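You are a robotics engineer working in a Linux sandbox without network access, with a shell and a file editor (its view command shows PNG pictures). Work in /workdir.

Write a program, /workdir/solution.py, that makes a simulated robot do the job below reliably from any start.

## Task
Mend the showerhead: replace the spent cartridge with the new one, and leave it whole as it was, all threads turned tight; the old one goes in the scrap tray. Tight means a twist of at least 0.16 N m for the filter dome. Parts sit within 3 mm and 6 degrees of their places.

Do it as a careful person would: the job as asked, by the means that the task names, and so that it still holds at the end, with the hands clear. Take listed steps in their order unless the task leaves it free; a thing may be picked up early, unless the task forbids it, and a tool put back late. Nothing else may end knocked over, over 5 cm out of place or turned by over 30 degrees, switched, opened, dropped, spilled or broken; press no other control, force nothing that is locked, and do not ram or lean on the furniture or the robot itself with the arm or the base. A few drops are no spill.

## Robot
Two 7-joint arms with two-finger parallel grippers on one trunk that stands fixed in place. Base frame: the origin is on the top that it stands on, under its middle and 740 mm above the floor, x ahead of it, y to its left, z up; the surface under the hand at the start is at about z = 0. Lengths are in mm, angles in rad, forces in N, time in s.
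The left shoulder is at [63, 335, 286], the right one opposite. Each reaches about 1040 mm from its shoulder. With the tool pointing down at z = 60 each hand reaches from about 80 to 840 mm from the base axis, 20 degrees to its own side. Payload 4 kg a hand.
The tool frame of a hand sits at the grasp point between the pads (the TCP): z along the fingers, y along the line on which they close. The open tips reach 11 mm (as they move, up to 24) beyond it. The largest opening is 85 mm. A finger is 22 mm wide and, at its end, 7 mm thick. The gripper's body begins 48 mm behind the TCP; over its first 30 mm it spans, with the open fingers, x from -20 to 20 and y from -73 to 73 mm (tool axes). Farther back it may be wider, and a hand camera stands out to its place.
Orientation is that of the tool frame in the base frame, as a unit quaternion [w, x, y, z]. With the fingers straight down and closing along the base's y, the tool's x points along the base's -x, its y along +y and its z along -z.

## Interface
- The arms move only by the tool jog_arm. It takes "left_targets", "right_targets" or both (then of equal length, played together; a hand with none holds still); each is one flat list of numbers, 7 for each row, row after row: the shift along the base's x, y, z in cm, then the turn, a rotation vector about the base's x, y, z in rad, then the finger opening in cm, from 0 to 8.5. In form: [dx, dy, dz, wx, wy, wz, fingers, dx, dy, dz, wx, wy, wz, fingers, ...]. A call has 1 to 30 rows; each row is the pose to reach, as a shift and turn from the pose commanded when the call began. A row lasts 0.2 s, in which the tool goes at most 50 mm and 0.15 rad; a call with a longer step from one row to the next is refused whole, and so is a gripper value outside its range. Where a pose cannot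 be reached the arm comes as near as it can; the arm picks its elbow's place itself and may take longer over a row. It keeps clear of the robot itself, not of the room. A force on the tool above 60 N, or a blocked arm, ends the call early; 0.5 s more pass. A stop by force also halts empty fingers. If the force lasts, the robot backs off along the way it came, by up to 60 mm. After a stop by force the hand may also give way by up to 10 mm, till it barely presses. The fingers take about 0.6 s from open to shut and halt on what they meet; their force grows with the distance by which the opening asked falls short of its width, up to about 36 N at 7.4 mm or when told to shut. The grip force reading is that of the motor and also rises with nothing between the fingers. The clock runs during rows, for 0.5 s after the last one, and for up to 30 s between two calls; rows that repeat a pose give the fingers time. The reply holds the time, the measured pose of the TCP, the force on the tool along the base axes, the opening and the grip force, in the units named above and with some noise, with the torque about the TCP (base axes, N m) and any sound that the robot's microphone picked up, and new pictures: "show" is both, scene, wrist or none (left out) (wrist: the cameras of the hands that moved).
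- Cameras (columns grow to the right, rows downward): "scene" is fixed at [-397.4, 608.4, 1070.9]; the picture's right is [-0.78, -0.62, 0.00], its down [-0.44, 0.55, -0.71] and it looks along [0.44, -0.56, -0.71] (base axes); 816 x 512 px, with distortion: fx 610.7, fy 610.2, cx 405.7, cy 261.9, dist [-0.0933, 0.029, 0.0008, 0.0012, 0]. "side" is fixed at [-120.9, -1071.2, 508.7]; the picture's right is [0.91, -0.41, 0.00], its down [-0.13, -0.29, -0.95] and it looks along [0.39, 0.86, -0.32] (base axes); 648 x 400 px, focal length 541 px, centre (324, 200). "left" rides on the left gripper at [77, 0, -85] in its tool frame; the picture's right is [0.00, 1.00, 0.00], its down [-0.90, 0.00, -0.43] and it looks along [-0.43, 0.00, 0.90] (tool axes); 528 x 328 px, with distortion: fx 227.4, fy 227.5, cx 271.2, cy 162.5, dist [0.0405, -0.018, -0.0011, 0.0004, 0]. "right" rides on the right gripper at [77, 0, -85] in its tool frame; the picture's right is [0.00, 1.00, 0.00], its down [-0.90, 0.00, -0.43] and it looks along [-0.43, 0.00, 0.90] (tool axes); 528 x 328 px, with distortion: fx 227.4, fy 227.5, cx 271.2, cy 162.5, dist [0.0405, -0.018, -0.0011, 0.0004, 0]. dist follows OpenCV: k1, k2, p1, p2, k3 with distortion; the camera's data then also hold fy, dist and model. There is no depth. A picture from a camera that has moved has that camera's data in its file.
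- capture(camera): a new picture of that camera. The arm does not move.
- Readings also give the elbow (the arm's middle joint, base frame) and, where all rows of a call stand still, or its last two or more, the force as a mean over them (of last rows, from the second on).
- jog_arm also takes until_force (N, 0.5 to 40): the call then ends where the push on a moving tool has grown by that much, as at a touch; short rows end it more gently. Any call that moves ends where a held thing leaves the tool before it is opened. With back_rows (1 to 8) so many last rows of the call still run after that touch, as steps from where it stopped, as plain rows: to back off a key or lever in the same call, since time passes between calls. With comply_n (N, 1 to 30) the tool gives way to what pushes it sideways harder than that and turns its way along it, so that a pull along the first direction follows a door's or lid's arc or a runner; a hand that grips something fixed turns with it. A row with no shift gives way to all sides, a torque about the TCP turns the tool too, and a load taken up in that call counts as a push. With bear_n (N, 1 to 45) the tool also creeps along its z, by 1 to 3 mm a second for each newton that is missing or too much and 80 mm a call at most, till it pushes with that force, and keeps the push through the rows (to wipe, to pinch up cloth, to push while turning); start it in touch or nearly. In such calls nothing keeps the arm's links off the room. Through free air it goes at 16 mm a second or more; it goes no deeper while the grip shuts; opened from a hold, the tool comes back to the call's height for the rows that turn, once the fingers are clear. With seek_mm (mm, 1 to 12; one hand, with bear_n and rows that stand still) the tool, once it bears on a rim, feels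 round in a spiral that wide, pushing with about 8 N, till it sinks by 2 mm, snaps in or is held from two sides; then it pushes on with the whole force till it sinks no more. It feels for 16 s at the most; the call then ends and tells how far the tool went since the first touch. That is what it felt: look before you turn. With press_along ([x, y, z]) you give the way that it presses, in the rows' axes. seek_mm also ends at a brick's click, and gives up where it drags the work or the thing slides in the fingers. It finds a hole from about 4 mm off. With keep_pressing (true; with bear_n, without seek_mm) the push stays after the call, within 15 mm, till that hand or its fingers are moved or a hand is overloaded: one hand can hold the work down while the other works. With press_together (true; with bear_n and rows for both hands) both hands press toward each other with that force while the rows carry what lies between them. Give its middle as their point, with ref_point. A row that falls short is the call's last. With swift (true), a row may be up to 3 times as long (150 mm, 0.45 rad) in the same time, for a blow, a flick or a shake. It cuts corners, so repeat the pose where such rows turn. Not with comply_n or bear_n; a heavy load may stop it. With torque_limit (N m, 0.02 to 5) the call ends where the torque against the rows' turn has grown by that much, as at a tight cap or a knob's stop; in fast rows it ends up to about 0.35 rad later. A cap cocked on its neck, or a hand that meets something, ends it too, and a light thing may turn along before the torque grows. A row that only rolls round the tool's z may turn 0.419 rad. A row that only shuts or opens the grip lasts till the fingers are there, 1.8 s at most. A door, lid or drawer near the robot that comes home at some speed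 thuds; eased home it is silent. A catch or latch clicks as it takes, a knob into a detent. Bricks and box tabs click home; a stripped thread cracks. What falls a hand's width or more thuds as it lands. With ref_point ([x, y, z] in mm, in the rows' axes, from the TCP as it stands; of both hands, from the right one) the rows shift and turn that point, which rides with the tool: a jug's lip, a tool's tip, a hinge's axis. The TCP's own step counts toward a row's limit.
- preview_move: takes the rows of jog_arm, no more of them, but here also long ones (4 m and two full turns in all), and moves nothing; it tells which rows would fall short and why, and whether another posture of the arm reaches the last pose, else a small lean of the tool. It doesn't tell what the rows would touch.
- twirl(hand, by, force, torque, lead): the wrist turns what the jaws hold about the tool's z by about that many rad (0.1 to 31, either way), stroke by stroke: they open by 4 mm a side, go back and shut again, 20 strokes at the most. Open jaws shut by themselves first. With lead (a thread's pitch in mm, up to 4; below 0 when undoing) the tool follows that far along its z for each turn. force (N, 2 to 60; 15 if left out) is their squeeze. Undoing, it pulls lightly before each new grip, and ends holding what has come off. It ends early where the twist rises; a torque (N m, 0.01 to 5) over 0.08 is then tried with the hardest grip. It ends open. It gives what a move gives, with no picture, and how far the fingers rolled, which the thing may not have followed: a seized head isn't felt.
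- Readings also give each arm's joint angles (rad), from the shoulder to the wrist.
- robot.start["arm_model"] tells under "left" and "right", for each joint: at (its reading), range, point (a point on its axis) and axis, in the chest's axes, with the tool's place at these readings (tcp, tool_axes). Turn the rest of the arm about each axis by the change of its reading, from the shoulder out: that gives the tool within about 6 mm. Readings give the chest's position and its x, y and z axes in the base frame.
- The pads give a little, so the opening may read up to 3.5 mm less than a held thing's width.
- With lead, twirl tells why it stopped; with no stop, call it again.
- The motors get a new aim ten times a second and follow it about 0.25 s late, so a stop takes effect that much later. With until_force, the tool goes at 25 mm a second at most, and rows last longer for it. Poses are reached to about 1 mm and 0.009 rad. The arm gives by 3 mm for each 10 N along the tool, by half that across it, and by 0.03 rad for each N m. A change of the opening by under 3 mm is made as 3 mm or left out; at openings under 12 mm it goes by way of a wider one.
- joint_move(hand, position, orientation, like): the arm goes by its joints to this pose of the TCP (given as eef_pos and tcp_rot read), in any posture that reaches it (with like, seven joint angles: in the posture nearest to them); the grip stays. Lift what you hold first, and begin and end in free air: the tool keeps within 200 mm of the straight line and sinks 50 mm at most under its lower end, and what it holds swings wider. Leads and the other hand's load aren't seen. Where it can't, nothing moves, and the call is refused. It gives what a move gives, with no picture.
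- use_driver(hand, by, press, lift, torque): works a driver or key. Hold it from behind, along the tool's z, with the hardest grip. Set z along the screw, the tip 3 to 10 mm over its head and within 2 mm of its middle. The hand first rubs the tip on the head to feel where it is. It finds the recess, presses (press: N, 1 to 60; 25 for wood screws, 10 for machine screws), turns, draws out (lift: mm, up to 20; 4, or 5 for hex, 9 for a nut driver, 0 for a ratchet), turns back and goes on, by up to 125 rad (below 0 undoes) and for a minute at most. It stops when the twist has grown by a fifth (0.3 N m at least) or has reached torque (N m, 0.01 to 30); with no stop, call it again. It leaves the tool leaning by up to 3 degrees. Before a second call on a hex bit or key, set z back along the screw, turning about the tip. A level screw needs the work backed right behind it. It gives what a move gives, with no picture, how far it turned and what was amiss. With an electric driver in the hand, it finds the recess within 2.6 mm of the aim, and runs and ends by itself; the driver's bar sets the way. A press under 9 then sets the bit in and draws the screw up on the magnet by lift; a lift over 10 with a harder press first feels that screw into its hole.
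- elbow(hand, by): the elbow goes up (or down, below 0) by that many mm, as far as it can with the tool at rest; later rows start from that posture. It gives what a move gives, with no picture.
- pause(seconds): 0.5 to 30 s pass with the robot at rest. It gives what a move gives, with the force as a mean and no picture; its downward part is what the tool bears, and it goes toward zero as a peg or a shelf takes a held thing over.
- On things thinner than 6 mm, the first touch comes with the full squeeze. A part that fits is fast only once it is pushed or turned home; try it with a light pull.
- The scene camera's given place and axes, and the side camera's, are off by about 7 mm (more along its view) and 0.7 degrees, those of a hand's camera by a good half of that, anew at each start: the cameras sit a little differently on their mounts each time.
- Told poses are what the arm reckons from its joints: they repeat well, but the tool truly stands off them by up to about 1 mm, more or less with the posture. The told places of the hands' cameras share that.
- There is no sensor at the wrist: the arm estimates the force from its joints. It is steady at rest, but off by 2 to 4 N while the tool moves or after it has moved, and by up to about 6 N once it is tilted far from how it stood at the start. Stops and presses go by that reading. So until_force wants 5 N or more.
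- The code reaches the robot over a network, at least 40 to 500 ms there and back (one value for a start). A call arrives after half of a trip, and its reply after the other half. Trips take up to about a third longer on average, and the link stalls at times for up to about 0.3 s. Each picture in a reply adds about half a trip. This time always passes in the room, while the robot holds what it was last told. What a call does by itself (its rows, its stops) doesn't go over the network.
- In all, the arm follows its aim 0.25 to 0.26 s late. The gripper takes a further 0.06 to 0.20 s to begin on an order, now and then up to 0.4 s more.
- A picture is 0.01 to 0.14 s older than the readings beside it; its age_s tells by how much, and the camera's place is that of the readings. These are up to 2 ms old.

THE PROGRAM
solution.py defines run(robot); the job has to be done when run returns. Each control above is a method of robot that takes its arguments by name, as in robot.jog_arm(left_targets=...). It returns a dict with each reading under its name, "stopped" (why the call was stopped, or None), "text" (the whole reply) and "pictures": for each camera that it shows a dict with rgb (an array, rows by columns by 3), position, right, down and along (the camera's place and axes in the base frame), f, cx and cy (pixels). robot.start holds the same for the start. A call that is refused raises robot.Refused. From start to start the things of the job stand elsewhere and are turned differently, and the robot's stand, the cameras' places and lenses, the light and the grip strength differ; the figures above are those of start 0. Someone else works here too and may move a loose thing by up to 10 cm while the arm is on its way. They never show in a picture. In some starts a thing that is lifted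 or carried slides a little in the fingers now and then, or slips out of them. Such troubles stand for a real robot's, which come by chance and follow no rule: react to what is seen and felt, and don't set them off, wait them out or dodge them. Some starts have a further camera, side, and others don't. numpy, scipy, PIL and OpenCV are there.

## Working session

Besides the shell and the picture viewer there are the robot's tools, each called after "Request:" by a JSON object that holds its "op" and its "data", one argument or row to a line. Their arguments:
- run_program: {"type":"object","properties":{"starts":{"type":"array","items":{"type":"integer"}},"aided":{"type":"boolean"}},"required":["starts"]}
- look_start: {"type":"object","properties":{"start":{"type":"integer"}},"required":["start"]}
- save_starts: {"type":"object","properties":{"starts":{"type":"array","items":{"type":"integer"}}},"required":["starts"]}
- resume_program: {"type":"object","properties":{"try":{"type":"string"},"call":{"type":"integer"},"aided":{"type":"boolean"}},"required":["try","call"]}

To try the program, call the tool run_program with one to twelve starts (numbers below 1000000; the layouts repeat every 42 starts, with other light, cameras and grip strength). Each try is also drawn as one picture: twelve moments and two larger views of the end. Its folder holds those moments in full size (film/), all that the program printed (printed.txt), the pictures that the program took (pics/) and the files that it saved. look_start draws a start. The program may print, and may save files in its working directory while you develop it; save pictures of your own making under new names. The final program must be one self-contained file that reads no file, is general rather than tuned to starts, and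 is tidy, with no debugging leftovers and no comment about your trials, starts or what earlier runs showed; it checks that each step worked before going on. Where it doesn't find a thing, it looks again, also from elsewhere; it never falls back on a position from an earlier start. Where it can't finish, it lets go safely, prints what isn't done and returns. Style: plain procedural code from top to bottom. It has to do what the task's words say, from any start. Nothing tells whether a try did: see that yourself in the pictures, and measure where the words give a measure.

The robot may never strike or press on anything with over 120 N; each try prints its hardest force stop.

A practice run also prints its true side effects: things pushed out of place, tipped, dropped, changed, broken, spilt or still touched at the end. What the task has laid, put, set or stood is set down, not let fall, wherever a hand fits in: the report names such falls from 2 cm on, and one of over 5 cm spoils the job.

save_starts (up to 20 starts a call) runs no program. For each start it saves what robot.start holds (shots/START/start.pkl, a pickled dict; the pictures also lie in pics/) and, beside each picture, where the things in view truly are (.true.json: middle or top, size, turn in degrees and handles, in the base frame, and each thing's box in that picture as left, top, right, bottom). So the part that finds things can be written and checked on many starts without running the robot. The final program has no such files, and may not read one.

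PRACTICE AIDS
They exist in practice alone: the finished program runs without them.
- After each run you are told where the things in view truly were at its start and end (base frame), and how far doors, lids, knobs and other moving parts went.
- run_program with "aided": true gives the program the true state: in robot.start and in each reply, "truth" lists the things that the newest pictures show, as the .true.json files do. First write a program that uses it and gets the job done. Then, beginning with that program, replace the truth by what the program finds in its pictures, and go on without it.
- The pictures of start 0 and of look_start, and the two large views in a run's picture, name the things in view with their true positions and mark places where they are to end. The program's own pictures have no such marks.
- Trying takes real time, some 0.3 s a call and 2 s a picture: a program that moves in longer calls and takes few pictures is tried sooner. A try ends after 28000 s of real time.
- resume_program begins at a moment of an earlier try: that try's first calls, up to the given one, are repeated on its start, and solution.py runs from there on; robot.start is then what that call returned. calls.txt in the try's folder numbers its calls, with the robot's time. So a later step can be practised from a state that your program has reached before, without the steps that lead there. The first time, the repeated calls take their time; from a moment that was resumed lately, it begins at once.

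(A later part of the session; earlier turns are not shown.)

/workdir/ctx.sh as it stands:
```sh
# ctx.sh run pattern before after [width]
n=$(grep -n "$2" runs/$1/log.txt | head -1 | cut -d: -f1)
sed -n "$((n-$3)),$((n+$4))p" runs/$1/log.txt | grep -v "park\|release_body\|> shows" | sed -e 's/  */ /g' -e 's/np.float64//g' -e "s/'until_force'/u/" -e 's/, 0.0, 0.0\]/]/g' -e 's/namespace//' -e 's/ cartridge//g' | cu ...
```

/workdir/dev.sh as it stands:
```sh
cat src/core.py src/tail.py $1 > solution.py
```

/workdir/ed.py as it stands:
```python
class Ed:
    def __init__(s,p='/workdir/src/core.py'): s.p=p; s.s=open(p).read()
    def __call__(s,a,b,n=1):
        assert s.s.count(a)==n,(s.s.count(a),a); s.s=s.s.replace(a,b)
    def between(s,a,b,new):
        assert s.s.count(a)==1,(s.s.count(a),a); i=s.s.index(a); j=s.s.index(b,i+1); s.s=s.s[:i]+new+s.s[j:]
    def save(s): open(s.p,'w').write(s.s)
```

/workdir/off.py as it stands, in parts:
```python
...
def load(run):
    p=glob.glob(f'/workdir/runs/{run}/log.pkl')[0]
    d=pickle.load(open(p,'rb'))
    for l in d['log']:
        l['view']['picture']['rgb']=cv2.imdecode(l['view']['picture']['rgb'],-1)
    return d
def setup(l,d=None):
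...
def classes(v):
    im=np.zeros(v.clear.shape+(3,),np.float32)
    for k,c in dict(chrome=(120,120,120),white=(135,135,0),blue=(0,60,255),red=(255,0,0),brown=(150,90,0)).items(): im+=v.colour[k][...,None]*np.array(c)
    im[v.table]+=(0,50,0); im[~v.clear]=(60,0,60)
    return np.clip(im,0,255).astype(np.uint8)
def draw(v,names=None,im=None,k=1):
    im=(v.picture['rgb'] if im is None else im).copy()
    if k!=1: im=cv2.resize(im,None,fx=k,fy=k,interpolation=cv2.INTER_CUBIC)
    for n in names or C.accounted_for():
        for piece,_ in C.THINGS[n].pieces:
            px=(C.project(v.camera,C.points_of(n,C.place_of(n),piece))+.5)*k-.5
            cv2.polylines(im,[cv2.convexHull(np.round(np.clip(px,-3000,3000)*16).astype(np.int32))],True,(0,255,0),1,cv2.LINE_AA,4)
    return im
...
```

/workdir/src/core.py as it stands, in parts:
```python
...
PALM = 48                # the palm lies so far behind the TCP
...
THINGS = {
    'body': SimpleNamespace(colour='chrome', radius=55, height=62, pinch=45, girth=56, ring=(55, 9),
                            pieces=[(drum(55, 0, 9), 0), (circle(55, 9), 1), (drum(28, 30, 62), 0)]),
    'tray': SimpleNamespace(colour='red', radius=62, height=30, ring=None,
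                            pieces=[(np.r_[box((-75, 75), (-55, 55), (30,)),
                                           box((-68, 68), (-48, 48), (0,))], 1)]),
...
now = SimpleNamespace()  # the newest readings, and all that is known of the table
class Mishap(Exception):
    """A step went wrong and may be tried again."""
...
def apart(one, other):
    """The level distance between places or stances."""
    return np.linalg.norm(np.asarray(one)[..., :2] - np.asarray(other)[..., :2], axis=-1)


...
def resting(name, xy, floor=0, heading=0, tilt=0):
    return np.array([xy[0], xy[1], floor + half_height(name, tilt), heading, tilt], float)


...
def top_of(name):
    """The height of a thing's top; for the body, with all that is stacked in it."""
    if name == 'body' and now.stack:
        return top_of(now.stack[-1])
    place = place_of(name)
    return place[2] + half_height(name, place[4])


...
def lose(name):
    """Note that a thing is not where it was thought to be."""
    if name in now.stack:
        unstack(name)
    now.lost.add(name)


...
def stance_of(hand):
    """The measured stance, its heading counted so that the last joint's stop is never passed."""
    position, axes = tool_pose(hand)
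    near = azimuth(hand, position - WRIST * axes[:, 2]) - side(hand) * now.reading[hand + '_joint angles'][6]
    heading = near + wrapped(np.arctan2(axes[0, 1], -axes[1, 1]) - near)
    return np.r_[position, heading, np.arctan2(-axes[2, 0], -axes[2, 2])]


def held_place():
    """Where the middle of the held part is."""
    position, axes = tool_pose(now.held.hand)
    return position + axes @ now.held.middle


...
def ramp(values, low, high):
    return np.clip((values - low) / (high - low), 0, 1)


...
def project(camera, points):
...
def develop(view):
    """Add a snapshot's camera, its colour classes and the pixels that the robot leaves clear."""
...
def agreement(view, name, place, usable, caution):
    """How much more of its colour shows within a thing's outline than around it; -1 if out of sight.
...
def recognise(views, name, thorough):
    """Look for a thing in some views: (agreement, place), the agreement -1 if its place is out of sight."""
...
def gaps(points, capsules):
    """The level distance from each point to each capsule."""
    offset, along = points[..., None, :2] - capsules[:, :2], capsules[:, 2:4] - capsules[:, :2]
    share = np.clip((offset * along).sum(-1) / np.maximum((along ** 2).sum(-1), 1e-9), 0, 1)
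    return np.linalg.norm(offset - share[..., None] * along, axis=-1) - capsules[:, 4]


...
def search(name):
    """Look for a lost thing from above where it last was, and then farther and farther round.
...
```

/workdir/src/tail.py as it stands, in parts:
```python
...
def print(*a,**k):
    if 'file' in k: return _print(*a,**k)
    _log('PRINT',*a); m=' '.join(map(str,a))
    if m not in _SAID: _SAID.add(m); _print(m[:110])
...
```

```bash
cd /workdir && grep -n "212.7\]   jog" runs/034_start224/log.txt | cut -c1-500; sed -n 1,400p runs/034_start224/log.txt | grep -n "park\|jog_ r\|elbo r" | sed -e 's/  */ /g' | cut -c1-170 | sed -n 1,28p; sh ctx.sh 034_start224 "> hold_body" 12 0 170
```

```text
179:[ 212.7]   jog_ l 18  [239.5  -48.4   65.7   -0.78  -0.  ] w 78.5 F [0.0, 0.7, -0.1] Mz -0.05 e 42  left hand out of reach, approached as far as the arm can: row 1 (row 1: the arm would meet the other arm; short by 30.0 mm and 0.0
2:[ 1.1] jog_ r 2 [374.8 32. 359.9 3.14 -0. ] w 85.2 F [-0.1, 1.8, -1.1] Mz 0.0 e -6 
8:[ 12.2] jog_ r 3 [270.2 31.6 359.8 3.14 0. ] w 85.2 F [-0.6, 1.7, 1.0] Mz -0.02 e -12 
9:[ 16.3] jog_ r 17 [269.6 32.5 360.2 1.04 -0. ] w 85.2 F [-1.0, 1.4, 1.7] Mz 0.12 e 11 
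10:[ 20.5] jog_ r 17 [270.4 31.8 360.1 -1.05 0.01] w 85.2 F [-0.4, 1.0, 1.8] Mz -0.07 e 43 
15:[ 20.5] > park left
19:[ 36.8] < park True 0.0s
20:[ 36.8] > park right
21:[ 40.3] jog_ r 14 [ 281.7 -143.7 359.8 0.7 -0.01] w 85.2 F [-0.5, 2.8, 1.4] Mz 0.17 e -23 
22:[ 40.3] < park True 0.0s
24:[ 40.3] > park right
25:[ 40.3] < park True 0.0s
30:[ 40.3] > park right
31:[ 40.3] < park True 0.0s
34:[ 45.8] > park right
35:[ 45.8] < park True 0.0s
38:[ 49.0] > park right
39:[ 49.0] < park True 0.0s
43:[ 55.9] > park right
44:[ 55.9] < park True 0.0s
49:[ 59.2] > park right
50:[ 59.2] < park True 0.0s
100:[ 160.2] > park right
101:[ 160.2] < park True 0.0s
102:[ 160.2] > park right
103:[ 160.2] < park True 0.0s
119:[ 172.9] > park right
120:[ 172.9] < park True 0.0s
132:[ 184.2] > park right
[ 203.3] jog_ l 16 [239.4 -49.9 47. -0.79 -0. ] w 40.3 F [1.3, 0.4, 2.6] Mz 0.07 e 38 
[ 203.3] OBS#21 l table lost stack ['spent'] 0.1s
[ 206.0] jog_ l 18 {u: 6} [240.4 -49.7 25.4 -0.78 -0. ] w 40.3 F [-0.5, 2.1, 2.6] Mz -0.05 e 36 stopped in row 10 (left hand): the force on the tool changed by as muc
[ 207.6] jog_ l 3 [240.5 -49.7 25.3 -0.78 -0. ] w 56.4 F [-0.5, 2.0, 2.2] Mz -0.05 e 36 
[ 208.8] jog_ l 3 [239.7 -49.3 64. -0.78 -0. ] w 56.4 F [-1.9, 0.4, -1.4] Mz 0.01 e 42 left hand out of reach, approached as far as the arm can: row 3 (row 3: the arm wou
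[ 210.3] jog_ l 3 [239.7 -49.4 63.9 -0.78 -0. ] w 85.2 F [-1.7, 0.3, -1.2] Mz 0.01 e 42 
[ 210.3] OBS#22 l cap cap[240.7, -50.3, 7.0] err[0.7, -0.3] tilt0 lost stack ['spent'] 0.2s
[ 210.3] < set_down None 0.9s
[ 210.3] > hold_body spent tray
```

View /workdir/runs/034_start224/film.png

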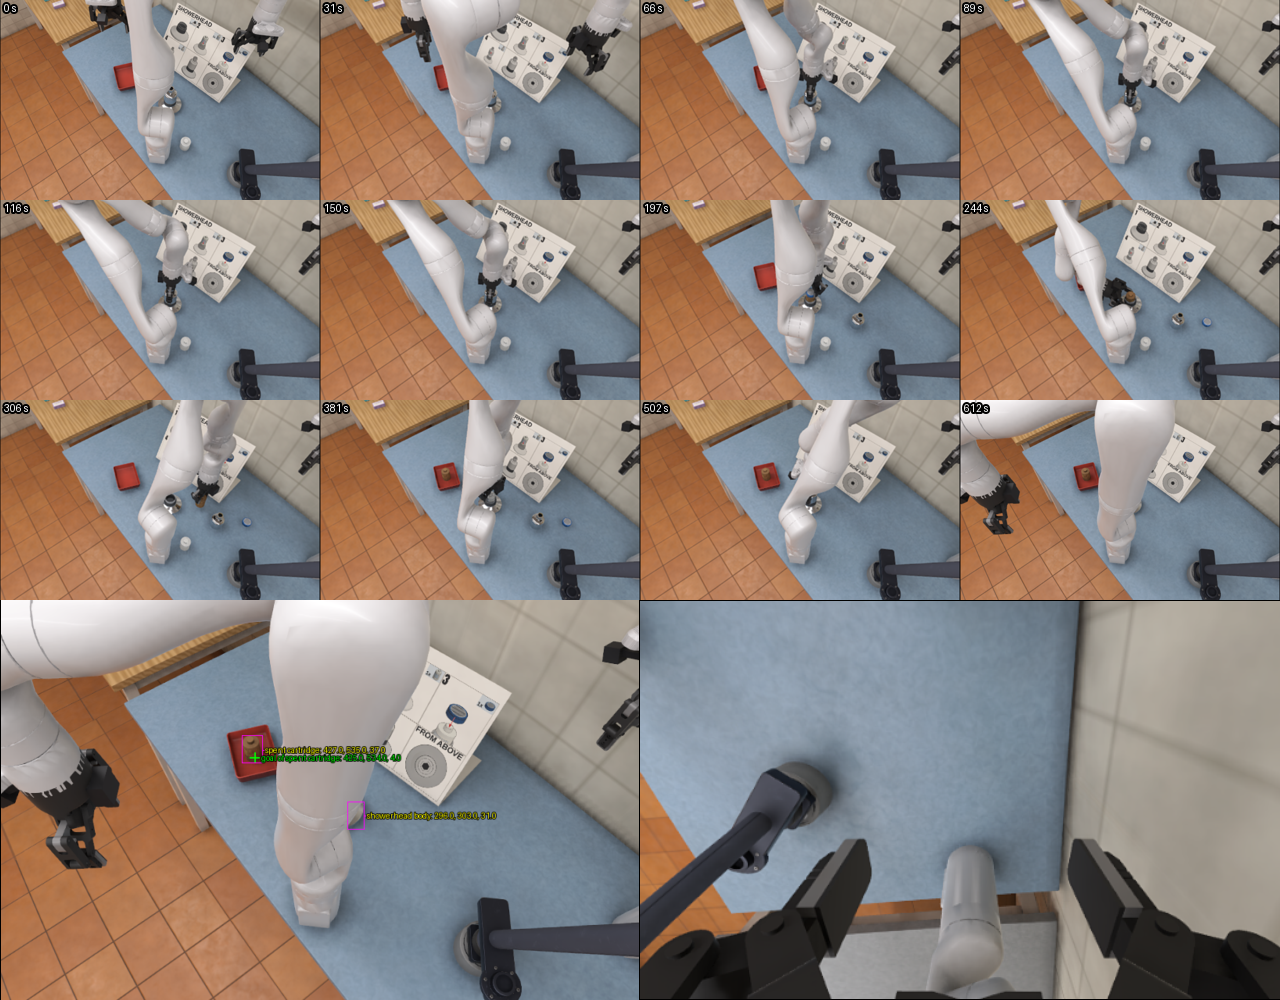

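```bash
cd /workdir && cat > e41.py <<'EOF'
from ed import Ed
rep=Ed()
rep("""    pinch[2] = max(pinch[2], floor + 3 + 8 * np.cos(lean) + 11 * abs(np.sin(lean)), top_of(name) - 57)
""","""    pinch[2] = max(pinch[2], floor + 3 + 8 * np.cos(lean) + 11 * abs(np.sin(lean)))
    deepest = top_of(name) - PALM - 9
    if name != 'body' or 'dome' in now.stack:
        pinch[2] = max(pinch[2], deepest)
    elif deepest > pinch[2] and abs(lean) < 0.8:  # only a leaning hand gets at the collar past a tall load
        return [], 0
""")
rep("""             + 1.5 * ramp(-gaps(spots, np.array(lanes)).min(1), -radius - 50, -radius))
""","""             + 1.5 * ramp(-gaps(spots, np.array(lanes)).min(1), -radius - 50, -radius)
             + sum(3 * ramp(-apart(spots, stance_of(hand)), -200, -130) for hand in now.parked - {taker}))
""")
rep.save()
EOF
python3 e41.py; cat x_chaos.py; cat > t33.py <<'EOF'
import re,os,glob
for f in sorted(glob.glob('runs/0[23][0-9]_*/log.txt')):
    run=f.split('/')[1]
    if run[:3] in ('027','028') or run[:3]<'025': continue
    L=open(f).read().replace(' cartridge','').split('\n'); ph='';t0=0;z0=0;last=None
    for i,l in enumerate(L):
        m=re.search(r'> (take \w+|insert|set_down \w+)',l)
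        if m: ph=m.group(1)
        m=re.search(r'\[ *([\d.]+)\] +jog_ [lr] (\d+) (?:\{.*?\})? *\[([^\]]*)\] w ([\d.]+)',l)
        if m:
            st=[float(x) for x in m.group(3).split()]; w=float(m.group(4)); t=float(m.group(1))
            if ph.startswith('take') and last and last[1]-w>12 and m.group(2)=='3' and 'left the tool' not in l: t0,z0,s0=t,st[2],st
            last=(st,w,t)
        m=re.search(r'PRINT the (\w+) slipped',l)
        if m:
            st=last[0]; n=m.group(1); tilt=''
            for l2 in L[i:i+40]:
                k=re.search(n+r'\[([^\]]*)\] err\S+ \S+ tilt(\d+)',l2)
                if k: tilt=k.group(2); break
            print(run[:3],run[9:],n,ph,'dt %.0f'%(last[2]-t0),'z %.0f->%.0f'%(z0,st[2]),'moved %.0f'%((st[0]-s0[0])**2+(st[1]-s0[1])**2)**.5,'lean',st[4],'tilt',tilt)
EOF
python3 t33.py
```

```text
# ---- development probe: drop parts on purpose, to practise the recoveries
_LIMIT=1900
_CH={}
_carry0=carry_over
def carry_over(goal):
    if not _CH:
        seed=int(abs(now.robot.start['left_eef_pos'][0]*10+now.robot.start['right_eef_pos'][1]*10))
        rng=np.random.default_rng(seed+_SALT); _CH['rng']=rng
        _CH['todo']=[_KINDS[i] for i in rng.permutation(len(_KINDS))[:2]]; _log('CHAOS',_CH['todo']); _print('chaos',_CH['todo'])
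    rng=_CH['rng']; hand,name=now.held.hand,now.held.name
    release=_carry0(goal)
    for k in list(_CH['todo']):
        if k[0]==name and k[1]==goal:
            _CH['todo'].remove(k); s=stance_of(hand)
            t=s+np.r_[rng.uniform(-k[3],k[3],2),k[4],0,0]
            for lean in (k[2],-k[2],0):
                t[4]=s[4]+lean
                if least_height(t[None],hand_shape(WIDE),2)[0]<t[2] and previews_well({hand:[t]}): break
            glide(hand,[t]); _log('CHAOS drop',k,t)
            set_fingers(hand,70)
            return release
    return release
_act1=act
def act(control,**k):
    r=_act1(control,**k)
    if now.held and width(now.held.hand)>68 and now.opening[now.held.hand]==70:
        held=now.held; now.places[held.name]=resting(held.name,held_place()); now.held=None; lose(held.name)
        raise Mishap(f'the {held.name} was dropped on purpose')
    return r
_SALT=0
_KINDS=[('dome','table',0.8,0,20),('dome','body',0.35,14,0),('cap','table',1.0,0,30),('cap','body',0.4,10,0),
        ('new','body',0.35,12,0),('spent','table',0.6,0,10),('new','body',0.6,45,0),('cap','body',0.8,40,10),('dome','body',0.7,45,0)]
025 73 new take new dt 2 z 58->83 moved 0 lean -0.0 tilt 0
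025 73 new insert dt 4 z 58->146 moved 145 lean -0.0 tilt 
026 71 new take new dt 1 z 58->89 moved 0 lean -0.0 tilt 0
026 73 dome insert dt 4 z 37->159 moved 106 lean -0.01 tilt 0
026 79 spent set_down table dt 6 z 93->271 moved 64 lean -0.3 tilt 
026 79 spent set_down table dt 9 z 92->74 moved 154 lean -0.55 tilt 90
026 79 spent set_down tray dt 4 z 34->74 moved 109 lean -0.0 tilt 90
029 144 spent take spent dt 2 z 57->88 moved 0 lean 0.3 tilt 0
029 146 spent set_down tray dt 7 z 91->151 moved 66 lean 0.3 tilt 90
029 148 new take new dt 2 z 58->88 moved 0 lean -0.01 tilt 0
030 151 dome take dome dt 4 z 93->173 moved 0 lean -0.0 tilt 
030 157 new take new dt 2 z 58->89 moved 1 lean 0.0 tilt 0
030 169 spent set_down tray dt 2 z 58->87 moved 8 lean 0.29 tilt 0
031 177 cap set_down table dt 28 z 25->88 moved 265 lean -0.0 tilt 0
031 177 cap insert dt 3 z 25->63 moved 49 lean -0.0 tilt 0
032 186 new set_down table dt 5 z 58->89 moved 97 lean 0.29 tilt 0
032 186 dome insert dt 4 z 36->97 moved 149 lean -0.0 tilt 0
032 193 new take new dt 2 z 58->88 moved 0 lean 0.3 tilt 0
034 223 cap set_down table dt 8 z 109->47 moved 313 lean -0.0 tilt 0
034 223 new insert dt 4 z 58->94 moved 175 lean -0.01 tilt 90
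034 224 spent take spent dt 1 z 58->88 moved 1 lean 0.0 tilt 0
034 226 new set_down table dt 5 z 57->87 moved 127 lean 0.3 tilt 0
034 228 spent take spent dt 4 z 90->153 moved 1 lean 0.31 tilt 
```

```bash
cd /workdir && cat > x_slip.py <<'EOF'

# ---- development probe: let parts fall in mid-carry, as real slips do, to practise the recoveries
_LIMIT=2200
_CH={}
_act1=act
def act(control,**k):
    held=now.held
    if not _CH:
        seed=int(abs(now.robot.start['left_eef_pos'][0]*10+now.robot.start['right_eef_pos'][1]*10+now.robot.start['pictures']['left']['f']*1000))
        _CH.update(rng=np.random.default_rng(seed),left=3,hold=None)
    rng=_CH['rng']; fire=False
    if held and control=='jog_arm' and held.hand+'_targets' in k and len(k)==1:
        if _CH['hold'] is not held:
            _CH.update(hold=held,way=0,at=(rng.uniform(22,90) if rng.random()<0.4 else rng.uniform(90,400)) if _CH['left'] and rng.random()<0.55 else 1e9)
        rows=np.array(k[held.hand+'_targets']).reshape(-1,7)
        way=_CH['way']+np.cumsum(np.linalg.norm(np.diff(np.r_[np.zeros((1,3)),rows[:,:3]],axis=0),axis=1))*10
        _CH['way']=way[-1]
        if way[-1]>_CH['at']:
            i=int(np.argmax(way>_CH['at'])); rows=np.r_[rows,rows[-1:],rows[-1:]][:i+3]; rows[i:,6]=(THINGS[held.name].girth+5)/10
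            k={held.hand+'_targets':rows.ravel().tolist()}; fire=True; _CH['left']-=1
    r=_act1(control,**k)
    if fire:
        now.opening[held.hand]=THINGS[held.name].girth+5
        now.places[held.name]=resting(held.name,held_place()); now.held=None; lose(held.name)
        raise Mishap(f'CHAOS {held.name[:5]} {_CH["at"]:.0f}')
    return r
EOF
sh dev.sh x_slip.py && python3 -c "import solution"
```

```text
(no output)
```

Request:
{"op": "run_program", "data": {
  "starts": [228,234,235,236,237,238,239,240,241,242,243,244],
  "aided": true
}}

```text
start 228: the program ran to its end; ended at 792 s after 525 calls; force stops 0; side effects: none; picture: runs/035_start228/film.png
truly, at the start (base frame, mm): showerhead body middle [144.0, -50.0, 31.0], turned -61.0 degrees; new cartridge middle [100.0, -228.0, 33.0], turned 149.0 degrees; filter dome middle [144.0, -50.0, 94.0], turned -61.0 degrees; shower scrap top [106.0, 122.0, 4.0], turned -85.0 degrees; leaflet middle [452.0, -19.0, 133.0], turned -110.0 degrees
truly, at the end (base frame, mm): showerhead body middle [80.0, -164.0, 31.0], turned -61.0 degrees; new cartridge middle [80.0, -164.0, 61.0], turned 117.0 degrees; strainer cap middle [80.0, -165.0, 91.0], turned -51.0 degrees; filter dome middle [250.0, -83.0, 28.0], turned 161.0 degrees; spent cartridge middle [105.0, 124.0, 37.0], turned -61.0 degrees; shower scrap top [106.0, 122.0, 4.0], turned -85.0 degrees
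CHAOS cap 153
CHAOS new c 70
CHAOS dome 54
the dome is no longer between the fingers
no hand can take the dome where it is
Stopped: the dome is nowhere to be seen. Not done: put the dome on the showerhead; screw the dome tight

start 234: the program ran to its end; ended at 815 s after 528 calls; force stops 0; side effects: none; picture: runs/035_start234/film.png
truly, at the start (base frame, mm): showerhead body middle [97.0, -172.0, 31.0], turned -69.0 degrees; new cartridge middle [245.0, -1.0, 33.0], turned 71.0 degrees; filter dome middle [97.0, -172.0, 94.0], turned -69.0 degrees; shower scrap top [74.0, 183.0, 4.0], turned -87.0 degrees; leaflet middle [440.0, -37.0, 133.0], turned -99.0 degrees
truly, at the end (base frame, mm): showerhead body middle [84.0, -134.0, 31.0], turned -67.0 degrees; new cartridge middle [84.0, -134.0, 61.0], turned 43.0 degrees; filter dome middle [84.0, -134.0, 94.0], turned -37.0 degrees; spent cartridge middle [75.0, 185.0, 37.0], turned -31.0 degrees; shower scrap top [74.0, 183.0, 4.0], turned -87.0 degrees
CHAOS dome 271
CHAOS cap 128
CHAOS spent 346
the dome is no longer between the fingers
The showerhead is mended.

start 235: the program ran to its end; ended at 646 s after 424 calls; force stops 0; side effects: none; picture: runs/035_start235/film.png
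truly, at the start (base frame, mm): showerhead body middle [150.0, -98.0, 31.0], turned -58.0 degrees; new cartridge middle [54.0, -232.0, 33.0], turned -90.0 degrees; filter dome middle [150.0, -98.0, 94.0], turned -58.0 degrees; shower scrap top [273.0, 152.0, 4.0], turned -101.0 degrees; leaflet middle [385.0, -227.0, 133.0], turned -101.0 degrees; scrap tray middle [273.0, 152.0, 15.0], turned -101.0 degrees
truly, at the end (base frame, mm): showerhead body middle [195.0, -33.0, 31.0], turned -65.0 degrees; new cartridge middle [195.0, -33.0, 61.0], turned 9.0 degrees; filter dome middle [195.0, -33.0, 94.0], turned -8.0 degrees; spent cartridge middle [273.0, 153.0, 37.0], turned 167.0 degrees; shower scrap top [273.0, 152.0, 4.0], turned -101.0 degrees
CHAOS cap 194
CHAOS spent 55
the spent cartridge slipped out of the fingers
The showerhead is mended.

start 236: the program ran to its end; ended at 538 s after 345 calls; force stops 0; side effects: none; picture: runs/035_start236/film.png
truly, at the start (base frame, mm): showerhead body middle [160.0, -47.0, 31.0], turned -16.0 degrees; new cartridge middle [230.0, -238.0, 33.0], turned 9.0 degrees; filter dome middle [160.0, -47.0, 94.0], turned -16.0 degrees; shower scrap top [253.0, 222.0, 4.0], turned -76.0 degrees; leaflet middle [502.0, 6.0, 133.0], turned -86.0 degrees; scrap tray middle [253.0, 222.0, 15.0], turned -76.0 degrees
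truly, at the end (base frame, mm): showerhead body middle [163.0, -46.0, 31.0], turned -23.0 degrees; new cartridge middle [163.0, -46.0, 61.0], turned -28.0 degrees; filter dome middle [163.0, -46.0, 94.0], turned 62.0 degrees; spent cartridge middle [255.0, 226.0, 37.0], turned 150.0 degrees; shower scrap top [254.0, 222.0, 4.0], turned -76.0 degrees
CHAOS dome 199
The showerhead is mended.

start 237: the program ran to its end; ended at 337 s after 178 calls; force stops 0; side effects: none; picture: runs/035_start237/film.png
truly, at the start (base frame, mm): showerhead body middle [260.0, -78.0, 31.0], turned -133.0 degrees; new cartridge middle [223.0, -331.0, 33.0], turned -141.0 degrees; filter dome middle [260.0, -78.0, 94.0], turned -133.0 degrees; shower scrap top [144.0, 154.0, 4.0], turned -89.0 degrees; leaflet middle [477.0, -76.0, 133.0], turned -89.0 degrees
truly, at the end (base frame, mm): showerhead body middle [260.0, -79.0, 31.0], turned -133.0 degrees; new cartridge middle [223.0, -331.0, 33.0], turned -141.0 degrees; strainer cap middle [503.0, 128.0, 10.0], turned 91.0 degrees; filter dome middle [81.0, -150.0, 42.0], turned 119.0 degrees; spent cartridge middle [260.0, -79.0, 61.0], turned -133.0 degrees; shower scrap top [144.0, 154.0, 4.0], turned -89.0 degrees
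CHAOS cap 386
Stopped: the cap is nowhere to be seen. Not done: put the spent cartridge in the scrap tray; put the new cartr

start 238: the program ran to its end; ended at 2196 s after 1676 calls; force stops 0; side effects: none; picture: runs/035_start238/film.png
truly, at the start (base frame, mm): showerhead body middle [211.0, -147.0, 31.0], turned -139.0 degrees; new cartridge middle [213.0, -23.0, 33.0], turned -160.0 degrees; filter dome middle [211.0, -147.0, 94.0], turned -139.0 degrees; shower scrap top [93.0, 158.0, 4.0], turned -96.0 degrees; leaflet middle [451.0, 8.0, 133.0], turned -87.0 degrees
truly, at the end (base frame, mm): showerhead body middle [242.0, -259.0, 31.0], turned -136.0 degrees; new cartridge middle [242.0, -259.0, 61.0], turned -161.0 degrees; strainer cap middle [239.0, 30.0, 21.0], turned -180.0 degrees; filter dome middle [59.0, -149.0, 42.0], turned 129.0 degrees; spent cartridge middle [92.0, 158.0, 37.0], turned -75.0 degrees; shower scrap top [93.0, 158.0, 4.0], turned -96.0 degrees
CHAOS cap 193
CHAOS spent 51
CHAOS spent 120
the cap is no longer between the fingers
found no way to put the cap on the table
Stopped: too many attempts have failed. Not done: put the cap on the showerhead; put the dome on the showerhea

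start 239: the program ran to its end; ended at 308 s after 166 calls; force stops 0; side effects: shower dome on the floor; picture: runs/035_start239/film.png
truly, at the start (base frame, mm): showerhead body middle [243.0, 49.0, 31.0], turned -142.0 degrees; new cartridge middle [50.0, -151.0, 33.0], turned 83.0 degrees; filter dome middle [243.0, 49.0, 94.0], turned -142.0 degrees; shower scrap top [219.0, 238.0, 4.0], turned -102.0 degrees; leaflet middle [504.0, -86.0, 133.0], turned -101.0 degrees; scrap tray middle [219.0, 238.0, 15.0], turned -102.0 degrees
truly, at the end (base frame, mm): showerhead body middle [243.0, 50.0, 31.0], turned -142.0 degrees; new cartridge middle [50.0, -151.0, 33.0], turned 83.0 degrees; strainer cap middle [243.0, 50.0, 91.0], turned -144.0 degrees; filter dome middle [581.0, -698.0, -713.0], turned -166.0 degrees; spent cartridge middle [243.0, 50.0, 61.0], turned -142.0 degrees; shower scrap top [219.0, 238.0, 4.0], turned -102.0 degrees
CHAOS dome 84
Stopped: the dome is nowhere to be seen. Not done: take the cap off; put the spent cartridge in the scrap tray

start 240: the program ran to its end; ended at 624 s after 374 calls; force stops 0; side effects: none; picture: runs/035_start240/film.png
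truly, at the start (base frame, mm): showerhead body middle [118.0, 155.0, 31.0], turned 84.0 degrees; new cartridge middle [174.0, 314.0, 33.0], turned 156.0 degrees; filter dome middle [118.0, 155.0, 94.0], turned 84.0 degrees; shower scrap top [169.0, -97.0, 4.0], turned 97.0 degrees; scrap tray middle [169.0, -97.0, 15.0], turned 97.0 degrees
truly, at the end (base frame, mm): showerhead body middle [117.0, 158.0, 31.0], turned 80.0 degrees; new cartridge middle [117.0, 158.0, 61.0], turned 164.0 degrees; filter dome middle [117.0, 158.0, 94.0], turned 145.0 degrees; spent cartridge middle [171.0, -98.0, 37.0], turned -21.0 degrees; shower scrap top [169.0, -97.0, 4.0], turned 97.0 degrees
CHAOS dome 47
CHAOS new c 66
CHAOS new c 79
The showerhead is mended.

start 241: the program ran to its end; ended at 1444 s after 1069 calls; force stops 0; side effects: none; picture: runs/035_start241/film.png
truly, at the start (base frame, mm): showerhead body middle [129.0, -185.0, 31.0], turned -80.0 degrees; new cartridge middle [196.0, -394.0, 33.0], turned -46.0 degrees; filter dome middle [129.0, -185.0, 94.0], turned -80.0 degrees; shower scrap top [189.0, 70.0, 4.0], turned -118.0 degrees; leaflet middle [407.0, -299.0, 133.0], turned -85.0 degrees
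truly, at the end (base frame, mm): showerhead body middle [128.0, -185.0, 31.0], turned -78.0 degrees; new cartridge middle [128.0, -185.0, 61.0], turned 118.0 degrees; strainer cap middle [128.0, -184.0, 91.0], turned -96.0 degrees; filter dome middle [201.0, -310.0, 28.0], turned -164.0 degrees; spent cartridge middle [188.0, 69.0, 37.0], turned -49.0 degrees; shower scrap top [189.0, 70.0, 4.0], turned -118.0 degrees
CHAOS dome 197
CHAOS new c 116
CHAOS new c 196
the dome slipped out of the fingers
the dome does not go into its seat
found no way to put the dome on the table
the dome is no longer between the fingers
Stopped: too many attempts have failed. Not done: put the dome on the showerhead; screw the dome tight

start 242: the program crashed; ended at 2202 s after 1909 calls; force stops 0; side effects: none; picture: runs/035_start242/film.png
truly, at the start (base frame, mm): showerhead body middle [54.0, 188.0, 31.0], turned 14.0 degrees; new cartridge middle [249.0, 327.0, 33.0], turned 64.0 degrees; filter dome middle [54.0, 188.0, 94.0], turned 14.0 degrees; shower scrap top [157.0, -76.0, 4.0], turned 63.0 degrees; scrap tray middle [157.0, -76.0, 15.0], turned 63.0 degrees
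truly, at the end (base frame, mm): showerhead body middle [187.0, 265.0, 31.0], turned 14.0 degrees; new cartridge middle [187.0, 265.0, 61.0], turned 48.0 degrees; strainer cap middle [60.0, 170.0, 21.0], turned 44.0 degrees; filter dome middle [182.0, 132.0, 42.0], turned -147.0 degrees; spent cartridge middle [170.0, -74.0, 37.0], turned 144.0 degrees; shower scrap top [157.0, -76.0, 4.0], turned 63.0 degrees; leaflet middle [-196.0, 35.0, 133.0], turned 79.0 degrees; scrap tray middle [157.0, -76.0, 15.0], turned 63.0 degrees
CHAOS dome 253
CHAOS cap 77
CHAOS spent 69
the body came up with the spent cartridge
the hand met something on its way down to the body
the cap is no longer between the fingers
there is no room to park the right arm
Traceback (most recent call last):
  File "solution.py", line 1829, in run
    try: _run0(robot)
         ~~~~~^^^^^^^
  File "solution.py", line 1751, in run
    work()
    ~~~~^^
  File "solution.py", line 1723, in work
    inspect()
    ~~~~~~~^^
  File "solution.py", line 1811, in g
    r=f(*a,**k); _log('<',name,show(r),f'{_time.process_time()-t:.1f}s'); return r
  File "solution.py", line 1180, in inspect
    view = look_at(now.places['body'], 210, 'body')
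  File "solution.py", line 1117, in look_at
    stance = first_workable(hand, ranked(hand, stances, 0, hand_shape(WIDE), costs=alike), 0)
  File "solution.py", line 921, in first_workable
    make_way_for(hand)
    ~~~~~~~~~~~~^^^^^^
  File "solution.py", line 883, in make_way_for
    mind_elbow(hand)
    ~~~~~~~~~~^^^^^^
  File "solution.py", line 345, in mind_elbow
    act('elbow', hand=hand, by=300)
    ~~~^^^^^^^^^^^^^^^^^^^^^^^^^^^^
  File "solution.py", line 1854, in act
    r=_act1(control,**k)
  File "solution.py", line 1783, in act
    if now.reading['time_s']>_LIMIT: raise RuntimeError('dev time limit')
                                     ^^^^^^^^^^^^^^^^^^^^^^^^^^^^^^^^^^^^
RuntimeError: dev time limit

start 243: the program ran to its end; ended at 869 s after 460 calls; force stops 0; side effects: none; picture: runs/035_start243/film.png
truly, at the start (base frame, mm): showerhead body middle [221.0, -170.0, 31.0], turned -162.0 degrees; new cartridge middle [191.0, -347.0, 33.0], turned 78.0 degrees; filter dome middle [221.0, -170.0, 94.0], turned -162.0 degrees; shower scrap top [149.0, 127.0, 4.0], turned -58.0 degrees; leaflet middle [474.0, -163.0, 133.0], turned -107.0 degrees
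truly, at the end (base frame, mm): showerhead body middle [224.0, -175.0, 31.0], turned -177.0 degrees; new cartridge middle [224.0, -175.0, 61.0], turned -17.0 degrees; filter dome middle [224.0, -175.0, 94.0], turned -91.0 degrees; spent cartridge middle [146.0, 137.0, 37.0], turned 141.0 degrees; shower scrap top [145.0, 136.0, 4.0], turned -61.0 degrees
the cap slipped out of the fingers
CHAOS spent 294
CHAOS new c 158
the new cartridge is no longer between the fingers
CHAOS new c 89
The showerhead is mended.

start 244: the program ran to its end; ended at 691 s after 390 calls; force stops 0; side effects: none; picture: runs/035_start244/film.png
truly, at the start (base frame, mm): showerhead body middle [71.0, 143.0, 31.0], turned 47.0 degrees; new cartridge middle [170.0, 282.0, 33.0], turned 45.0 degrees; filter dome middle [71.0, 143.0, 94.0], turned 47.0 degrees; shower scrap top [90.0, -169.0, 4.0], turned 119.0 degrees; scrap tray middle [90.0, -169.0, 15.0], turned 119.0 degrees
truly, at the end (base frame, mm): showerhead body middle [71.0, 151.0, 31.0], turned 41.0 degrees; new cartridge middle [71.0, 151.0, 61.0], turned 85.0 degrees; strainer cap middle [71.0, 151.0, 91.0], turned 41.0 degrees; filter dome middle [71.0, 151.0, 94.0], turned 153.0 degrees; spent cartridge middle [89.0, -168.0, 37.0], turned -73.0 degrees; shower scrap top [90.0, -169.0, 4.0], turned 119.0 degrees
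CHAOS dome 313
CHAOS spent 30
found no way to put the spent cartridge on the table
The showerhead is mended.
```

```bash
cd /workdir; cat > ev.sh <<'EOF'
# ev.sh run from-pattern count [width]: events only
n=$(grep -n "$2" runs/$1/log.txt | head -1 | cut -d: -f1)
tail -n +$n runs/$1/log.txt | grep "PRINT\|OBS\|< plan_move\|> shift\|> search" | sed -e 's/  */ /g' -e 's/np.float64//g' -e 's/, 0.0, 0.0\]/]/g' -e 's/namespace//' -e 's/ cartridge//g' | python3 -c "
import sys,re
w='$5'
for l in sys.stdin:
    if w and 'OBS' in l:
        m=re.search(r' '+w+r'\[[^\]]*\]( err\[[^\]]*\] tilt\d+)?',l); l=' '.join(l.split()[:5])+(m.group(0) if m else ' -')+'\n'
    print(l,end='')" | head -$3 | cut -c1-${4:-170}
EOF
sh ev.sh 035_start238 "CHAOS cap" 5 170 cap; echo ...; sh ctx.sh 035_start238 "PRINT the cap is no longer" 10 0 200; sh ev.sh 035_start238 "PRINT the cap is no longer" 44 170 cap
```

```text
[ 248.4] PRINT CHAOS cap 193
[ 253.1] > search cap
[ 253.9] OBS#23 l cap -
[ 257.9] OBS#24 l cap cap[333.5, -121.0, 20.5, -1.4, 1.6] err[2.5, 12.0] tilt180
[ 261.7] OBS#25 l body cap[331.5, -131.5, 7.0, 0.0, 3.1] err[0.5, 1.5] tilt180
...
[ 454.7] < plan_move (hand='right', grasp=array([ 322.05, -126.48, 26.22, 2.62, 0.8 ]), rise=45, pitch=-1.5707963267948966, goal='table') 2.0s
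[ 454.7] > take cap
[ 461.4] jog_ r 20 [ 190.7 -331.7 192.2 0.79 0.46] w 63.2 F [0.4, -0.5, -0.2] Mz 0.09 e -17 
[ 464.9] jog_ r 15 [ 321.5 -126. 71.6 2.61 0.8 ] w 63.2 F [-2.1, -0.9, -0.4] Mz -0.07 e -110 
[ 464.9] OBS#44 r cap cap[332.2, -134.5, 7.0, 0.0, 3.1] err[1.2, -1.5] tilt180 lost stack ['new'] 0.2s
[ 467.2] jog_ r 7 {u: 10} [ 324.4 -130.4 38.3 2.62 0.8 ] w 63.2 F [-0.5, -0.1, -0.5] Mz -0.2 e -112 
[ 468.4] jog_ r 3 {u: 10} [ 323.6 -129.5 25.6 2.62 0.8 ] w 63.2 F [-1.6, -1.7, -0.2] Mz 0.11 e -112 
[ 468.4] OBS#45 r None lost stack ['new'] 0.1s
[ 468.4] PRINT the cap is no longer between the fingers
[ 468.4] PRINT the cap is no longer between the fingers
[ 478.1] OBS#46 r body cap[331.5, -135.2, 7.0, 0.0, 3.1] err[0.5, -2.2] tilt180
[ 478.1] < plan_move None 0.0s
[ 486.5] < plan_move (hand='left', grasp=array([ 323.6 , -135.25, 27.37, -3.14, 0.6 ]), rise=45, pitch=-1.5707963267948966, goal='table') 0.9s
[ 494.8] OBS#47 l cap cap[330.0, -133.8, 7.0, 0.0, 3.1] err[-1.0, -0.8] tilt180
[ 499.0] OBS#48 l None -
[ 499.0] PRINT the cap is no longer between the fingers
[ 508.1] OBS#49 l body cap[331.5, -132.2, 7.0, 0.0, 3.1] err[0.5, 0.8] tilt180
[ 508.1] < plan_move None 0.0s
[ 508.1] < plan_move (hand='left', grasp=array([ 324.65, -128.3 , 27.37, -3.67, 0.6 ]), rise=45, pitch=-1.5707963267948966, goal='table') 0.4s
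[ 515.6] OBS#50 l cap cap[330.0, -133.0, 7.0, 0.0, 3.1] err[-1.0, 0.0] tilt180
[ 519.0] OBS#51 l None -
[ 519.0] PRINT the cap is no longer between the fingers
[ 531.4] OBS#52 l body cap[331.5, -132.2, 7.0, 0.0, 3.1] err[0.5, 0.8] tilt180
[ 531.4] < plan_move None 0.0s
[ 535.5] < plan_move (hand='right', grasp=array([ 322.8 , -127.23, 26.22, 2.62, 0.8 ]), rise=45, pitch=-1.5707963267948966, goal='table') 2.1s
[ 549.2] OBS#53 r cap cap[333.0, -134.5, 7.0, 0.0, 3.1] err[2.0, -1.5] tilt180
[ 552.8] OBS#54 r None -
[ 552.8] PRINT the cap is no longer between the fingers
[ 563.6] OBS#55 r body cap[333.0, -135.2, 7.0, 0.0, 3.1] err[2.0, -2.2] tilt180
[ 563.6] < plan_move None 0.0s
[ 571.8] < plan_move (hand='left', grasp=array([ 326.91, -135.25, 27.59, -3.14, 0.45]), rise=45, pitch=-1.5707963267948966, goal='table') 1.1s
[ 580.3] OBS#56 l cap cap[330.8, -133.8, 7.0, 0.0, 3.1] err[-0.2, -0.8] tilt180
[ 583.8] OBS#57 l None cap[331.5, -133.8, 7.0, 0.0, 3.1] err[0.5, -0.8] tilt180
[ 586.9] PRINT found no way to put the cap on the table
[ 586.9] PRINT found no way to put the cap on the table
[ 586.9] PRINT found no way to put the cap on the table
[ 601.9] > search cap
[ 603.4] OBS#58 l cap cap[320.1, -136.5, 20.5, 0.2, 1.6] err[-10.9, -3.5] tilt180
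[ 605.4] OBS#59 l body cap[323.1, -138.0, 20.5, 0.6, 1.6] err[-7.9, -5.0] tilt180
[ 605.4] < plan_move None 0.0s
[ 605.4] < plan_move None 0.1s
[ 605.4] > shift_body
[ 607.7] OBS#60 l body -
[ 612.1] OBS#61 l None -
[ 620.0] < plan_move None 0.0s
[ 620.0] < plan_move None 0.0s
[ 620.0] > shift_body
[ 621.0] OBS#62 l body -
[ 625.4] OBS#63 l None -
[ 633.5] < plan_move None 0.0s
[ 633.5] < plan_move (hand='left', grasp=array([ 317.27, -142.42, 32.44, 0.65, -0.55]), rise=45, pitch=0, goal='table') 0.2s
[ 639.9] OBS#64 l cap cap[332.0, -134.2, 7.0, 0.0, 3.1] err[1.0, -1.2] tilt180
[ 639.9] < plan_move None 0.0sTraceback (most recent call last):
  File "<string>", line 7, in <module>
    print(l,end='')
    ~~~~~^^^^^^^^^^
BrokenPipeError: [Errno 32] Broken pipe
Traceback (most recent call last):
  File "<string>", line 7, in <module>
    print(l,end='')
    ~~~~~^^^^^^^^^^
BrokenPipeError: [Errno 32] Broken pipe
```

```bash
cd /workdir && sed -i 's/print(l,end=..)" | head/print(l,end=str())" 2>\/dev\/null | head/' ev.sh && cat > t34.py <<'EOF'
# t34.py name run:idx ... = crops + recognition
from off import *
name=dict(new=C.NEW,spent=C.SPENT).get(sys.argv[1],sys.argv[1]); ims=[]; cache={}
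for a in sys.argv[2:]:
    run,idx=a.split(':'); run=glob.glob(f'runs/*{run}')[-1][5:]
    d=cache.setdefault(run,None) or load(run); cache[run]=d; l=d['log'][int(idx)]
    v=C.develop(setup(l,d)); t=l['truth'].get(name)
    print(a,'was',now.places.get(name),'truth',t and (t['centre'],t['tilt']),'rec',C.recognise([v],name,l.get('wanted')==name),'agr',C.agreement(v,name,now.places[name],v.clear,0))
    c=C.project(v.camera,np.array(t['centre'] if t else now.places[name][:3],float)).astype(int)
    x,y=np.clip(c[0]-80,0,528-160),np.clip(c[1]-65,0,328-130)
    ims+=[draw(v,[name],k=2)[2*y:2*y+260,2*x:2*x+320],cv2.resize(classes(v)[y:y+130,x:x+160],None,fx=2,fy=2,interpolation=cv2.INTER_NEAREST)]
save('crop',ims,4)
EOF
python3 t34.py cap 035_start238:45 035_start238:48 035_start238:51 035_start238:58 035_start238:59 035_start238:24; sh ev.sh 035_start242 "PRINT CHAOS cap" 6 170 cap;  sh ctx.sh 035_start242 "PRINT the cap is no longer" 9 0 200; sh ev.sh 035_start242 "PRINT the cap is no longer" 30 170 cap
```

```text
035_start238:45 was [ 332.25 -134.5     7.      0.      3.14] truth ([331.0, -133.0, 7.0], 180) rec (-1, None) agr -1
035_start238:48 was [ 330.   -133.75    7.      0.      3.14] truth ([331.0, -133.0, 7.0], 180) rec (-1, None) agr -1
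035_start238:51 was [ 330.   -133.      7.      0.      3.14] truth ([331.0, -133.0, 7.0], 180) rec (-1, None) agr -1
035_start238:58 was [ 331.45 -133.45   20.5    -0.19    1.57] truth ([331.0, -133.0, 7.0], 180) rec (np.float64(0.8575984342237514), array([ 320.1 , -136.5 ,   20.5 ,    0.24,    1.57])) agr 0.36114150285720825
035_start238:59 was [ 320.1  -136.5    20.5     0.24    1.57] truth ([331.0, -133.0, 7.0], 180) rec (np.float64(0.8619798016548157), array([ 323.1 , -138.  ,   20.5 ,    0.65,    1.57])) agr 0.6898655593395233
035_start238:24 was [237.38  39.14   7.     0.     0.  ] truth ([331.0, -133.0, 7.0], 180) rec (np.float64(0.8277657020297647), array([ 333.5 , -121.  ,   20.5 ,   -1.45,    1.57])) agr 0.0
[ 274.1] PRINT CHAOS cap 77
[ 279.9] > search cap
[ 282.2] OBS#21 r cap cap[131.5, 101.2, 7.0, 0.0, 3.1] err[-0.5, 0.2] tilt180
[ 284.4] OBS#22 r body cap[131.5, 101.2, 7.0, 0.0, 3.1] err[-0.5, 0.2] tilt180
[ 306.1] < plan_move None 0.0s
[ 306.1] < plan_move None 0.1s
[1143.1] < plan_move (hand='right', grasp=array([ 45.18, 165.04, 32.44, -0.78, 0.55]), rise=45, pitch=0, goal='table') 0.6s
[1143.1] > take cap
[1149.4] jog_ r 20 [ 45.4 133.6 128.5 -0.08 0.36] w 63.2 F [-0.8, 2.8, 0.0] Mz 0.07 e 132 
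[1151.2] jog_ r 6 [ 45.2 164.9 76.9 -0.78 0.55] w 63.2 F [1.2, 1.6, 0.9] Mz 0.14 e 140 
[1151.2] OBS#127 r cap cap[41.5, 168.7, 20.5, 2.4, 1.6] err[1.5, -1.3] tilt90 lost stack ['new'] 0.2s
[1153.8] jog_ r 7 {u: 10} [ 46.3 163.6 44.8 -0.77 0.55] w 63.2 F [0.0, 0.9, 0.7] Mz 0.07 e 143 
[1155.1] jog_ r 3 {u: 10} [ 46.2 163.5 32.2 -0.78 0.55] w 63.2 F [-0.3, 3.5, 0.7] Mz 0.13 e 144 
[1155.1] OBS#128 r None lost stack ['new'] 0.1s
[1155.1] PRINT the cap is no longer between the fingers
[1155.1] PRINT the cap is no longer between the fingers
[1165.3] OBS#129 r body body[187.3, cap[40.0, 170.2, 20.5, 2.4, 1.6] err[-0.0, 0.2] tilt90
[1165.3] < plan_move None 0.0s
[1175.6] < plan_move (hand='left', grasp=array([ 45.34, 165.21, 32.44, -0.75, 0.55]), rise=45, pitch=0, goal='table') 0.6s
[1182.4] OBS#130 l cap cap[39.2, cap[39.2, 170.9, 20.5, 2.4, 1.6] err[-0.8, 0.9] tilt90
[1186.2] OBS#131 l None lost -
[1186.2] PRINT the cap is no longer between the fingers
[1196.6] OBS#132 l body body[184.6, cap[37.0, 170.2, 20.5, 2.4, 1.6] err[-3.0, 0.2] tilt90
[1196.6] < plan_move None 0.0s
[1202.4] < plan_move (hand='right', grasp=array([ 42.34, 165.21, 32.44, 2.39, -0.55]), rise=45, pitch=0, goal='table') 0.5s
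[1213.7] OBS#133 r cap cap[40.0, cap[40.0, 170.2, 20.5, 2.4, 1.6] err[-0.0, 0.2] tilt90
[1217.6] OBS#134 r None cap[40.0, cap[40.0, 170.2, 20.5, 2.4, 1.6] err[-0.0, 0.2] tilt90
[1223.3] OBS#135 r table lost -
[1230.6] OBS#136 r cap cap[40.0, cap[40.0, 170.0, 20.5, 3.1, 1.6] err[0.0, 0.0] tilt90
[1230.6] < plan_move None 0.0s
[1230.6] < plan_move (hand='right', grasp=array([ 40. , 170.02, 34.5 , 3.14, 0. ]), rise=45, pitch=0, goal='table') 0.3s
[1233.6] OBS#137 r cap cap[39.3, cap[39.3, 170.0, 20.5, 3.1, 1.6] err[-0.7, 0.0] tilt90
[1237.4] OBS#138 r None cap[40.0, cap[40.0, 170.0, 20.5, 3.1, 1.6] err[0.0, 0.0] tilt90
[1243.2] OBS#139 r table lost -
[1250.5] OBS#140 r cap cap[40.0, cap[40.0, 170.3, 20.5, -2.6, 1.6] err[-1.0, -0.7] tilt90
[1250.5] < plan_move None 0.0s
[1250.5] < plan_move (hand='right', grasp=array([ 43.65, 172.3 , 33.87, 0.5 , 0.3 ]), rise=45, pitch=0, goal='table') 0.5s
[1258.5] OBS#141 r cap cap[42.3, cap[42.3, 171.1, 20.5, -2.6, 1.6] err[1.3, 0.1] tilt90
[1262.3] OBS#142 r None cap[42.3, cap[42.3, 171.8, 20.5, -2.6, 1.6] err[1.3, 0.8] tilt90
[1270.1] OBS#143 r table lost -
[1277.4] OBS#144 r cap cap[40.3, cap[40.3, 170.0, 20.5, 2.1, 1.6] err[1.3, -1.0] tilt90
[1277.4] < plan_move None 0.0s
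[1286.3] < plan_move (hand='left', grasp=array([ 42.5 , 166.52, 33.87, -1.01, 0.3 ]), rise=45, pitch=0, goal='table') 0.9s
[1298.6] OBS#145 l cap cap[38.8, cap[38.8, 172.3, 20.5, 2.2, 1.6] err[-0.2, 1.3] tilt90
[1302.5] OBS#146 l None cap[38.8, cap[38.8, 172.3, 20.5, 2.2, 1.6] err[-0.2, 1.3] tilt90
```

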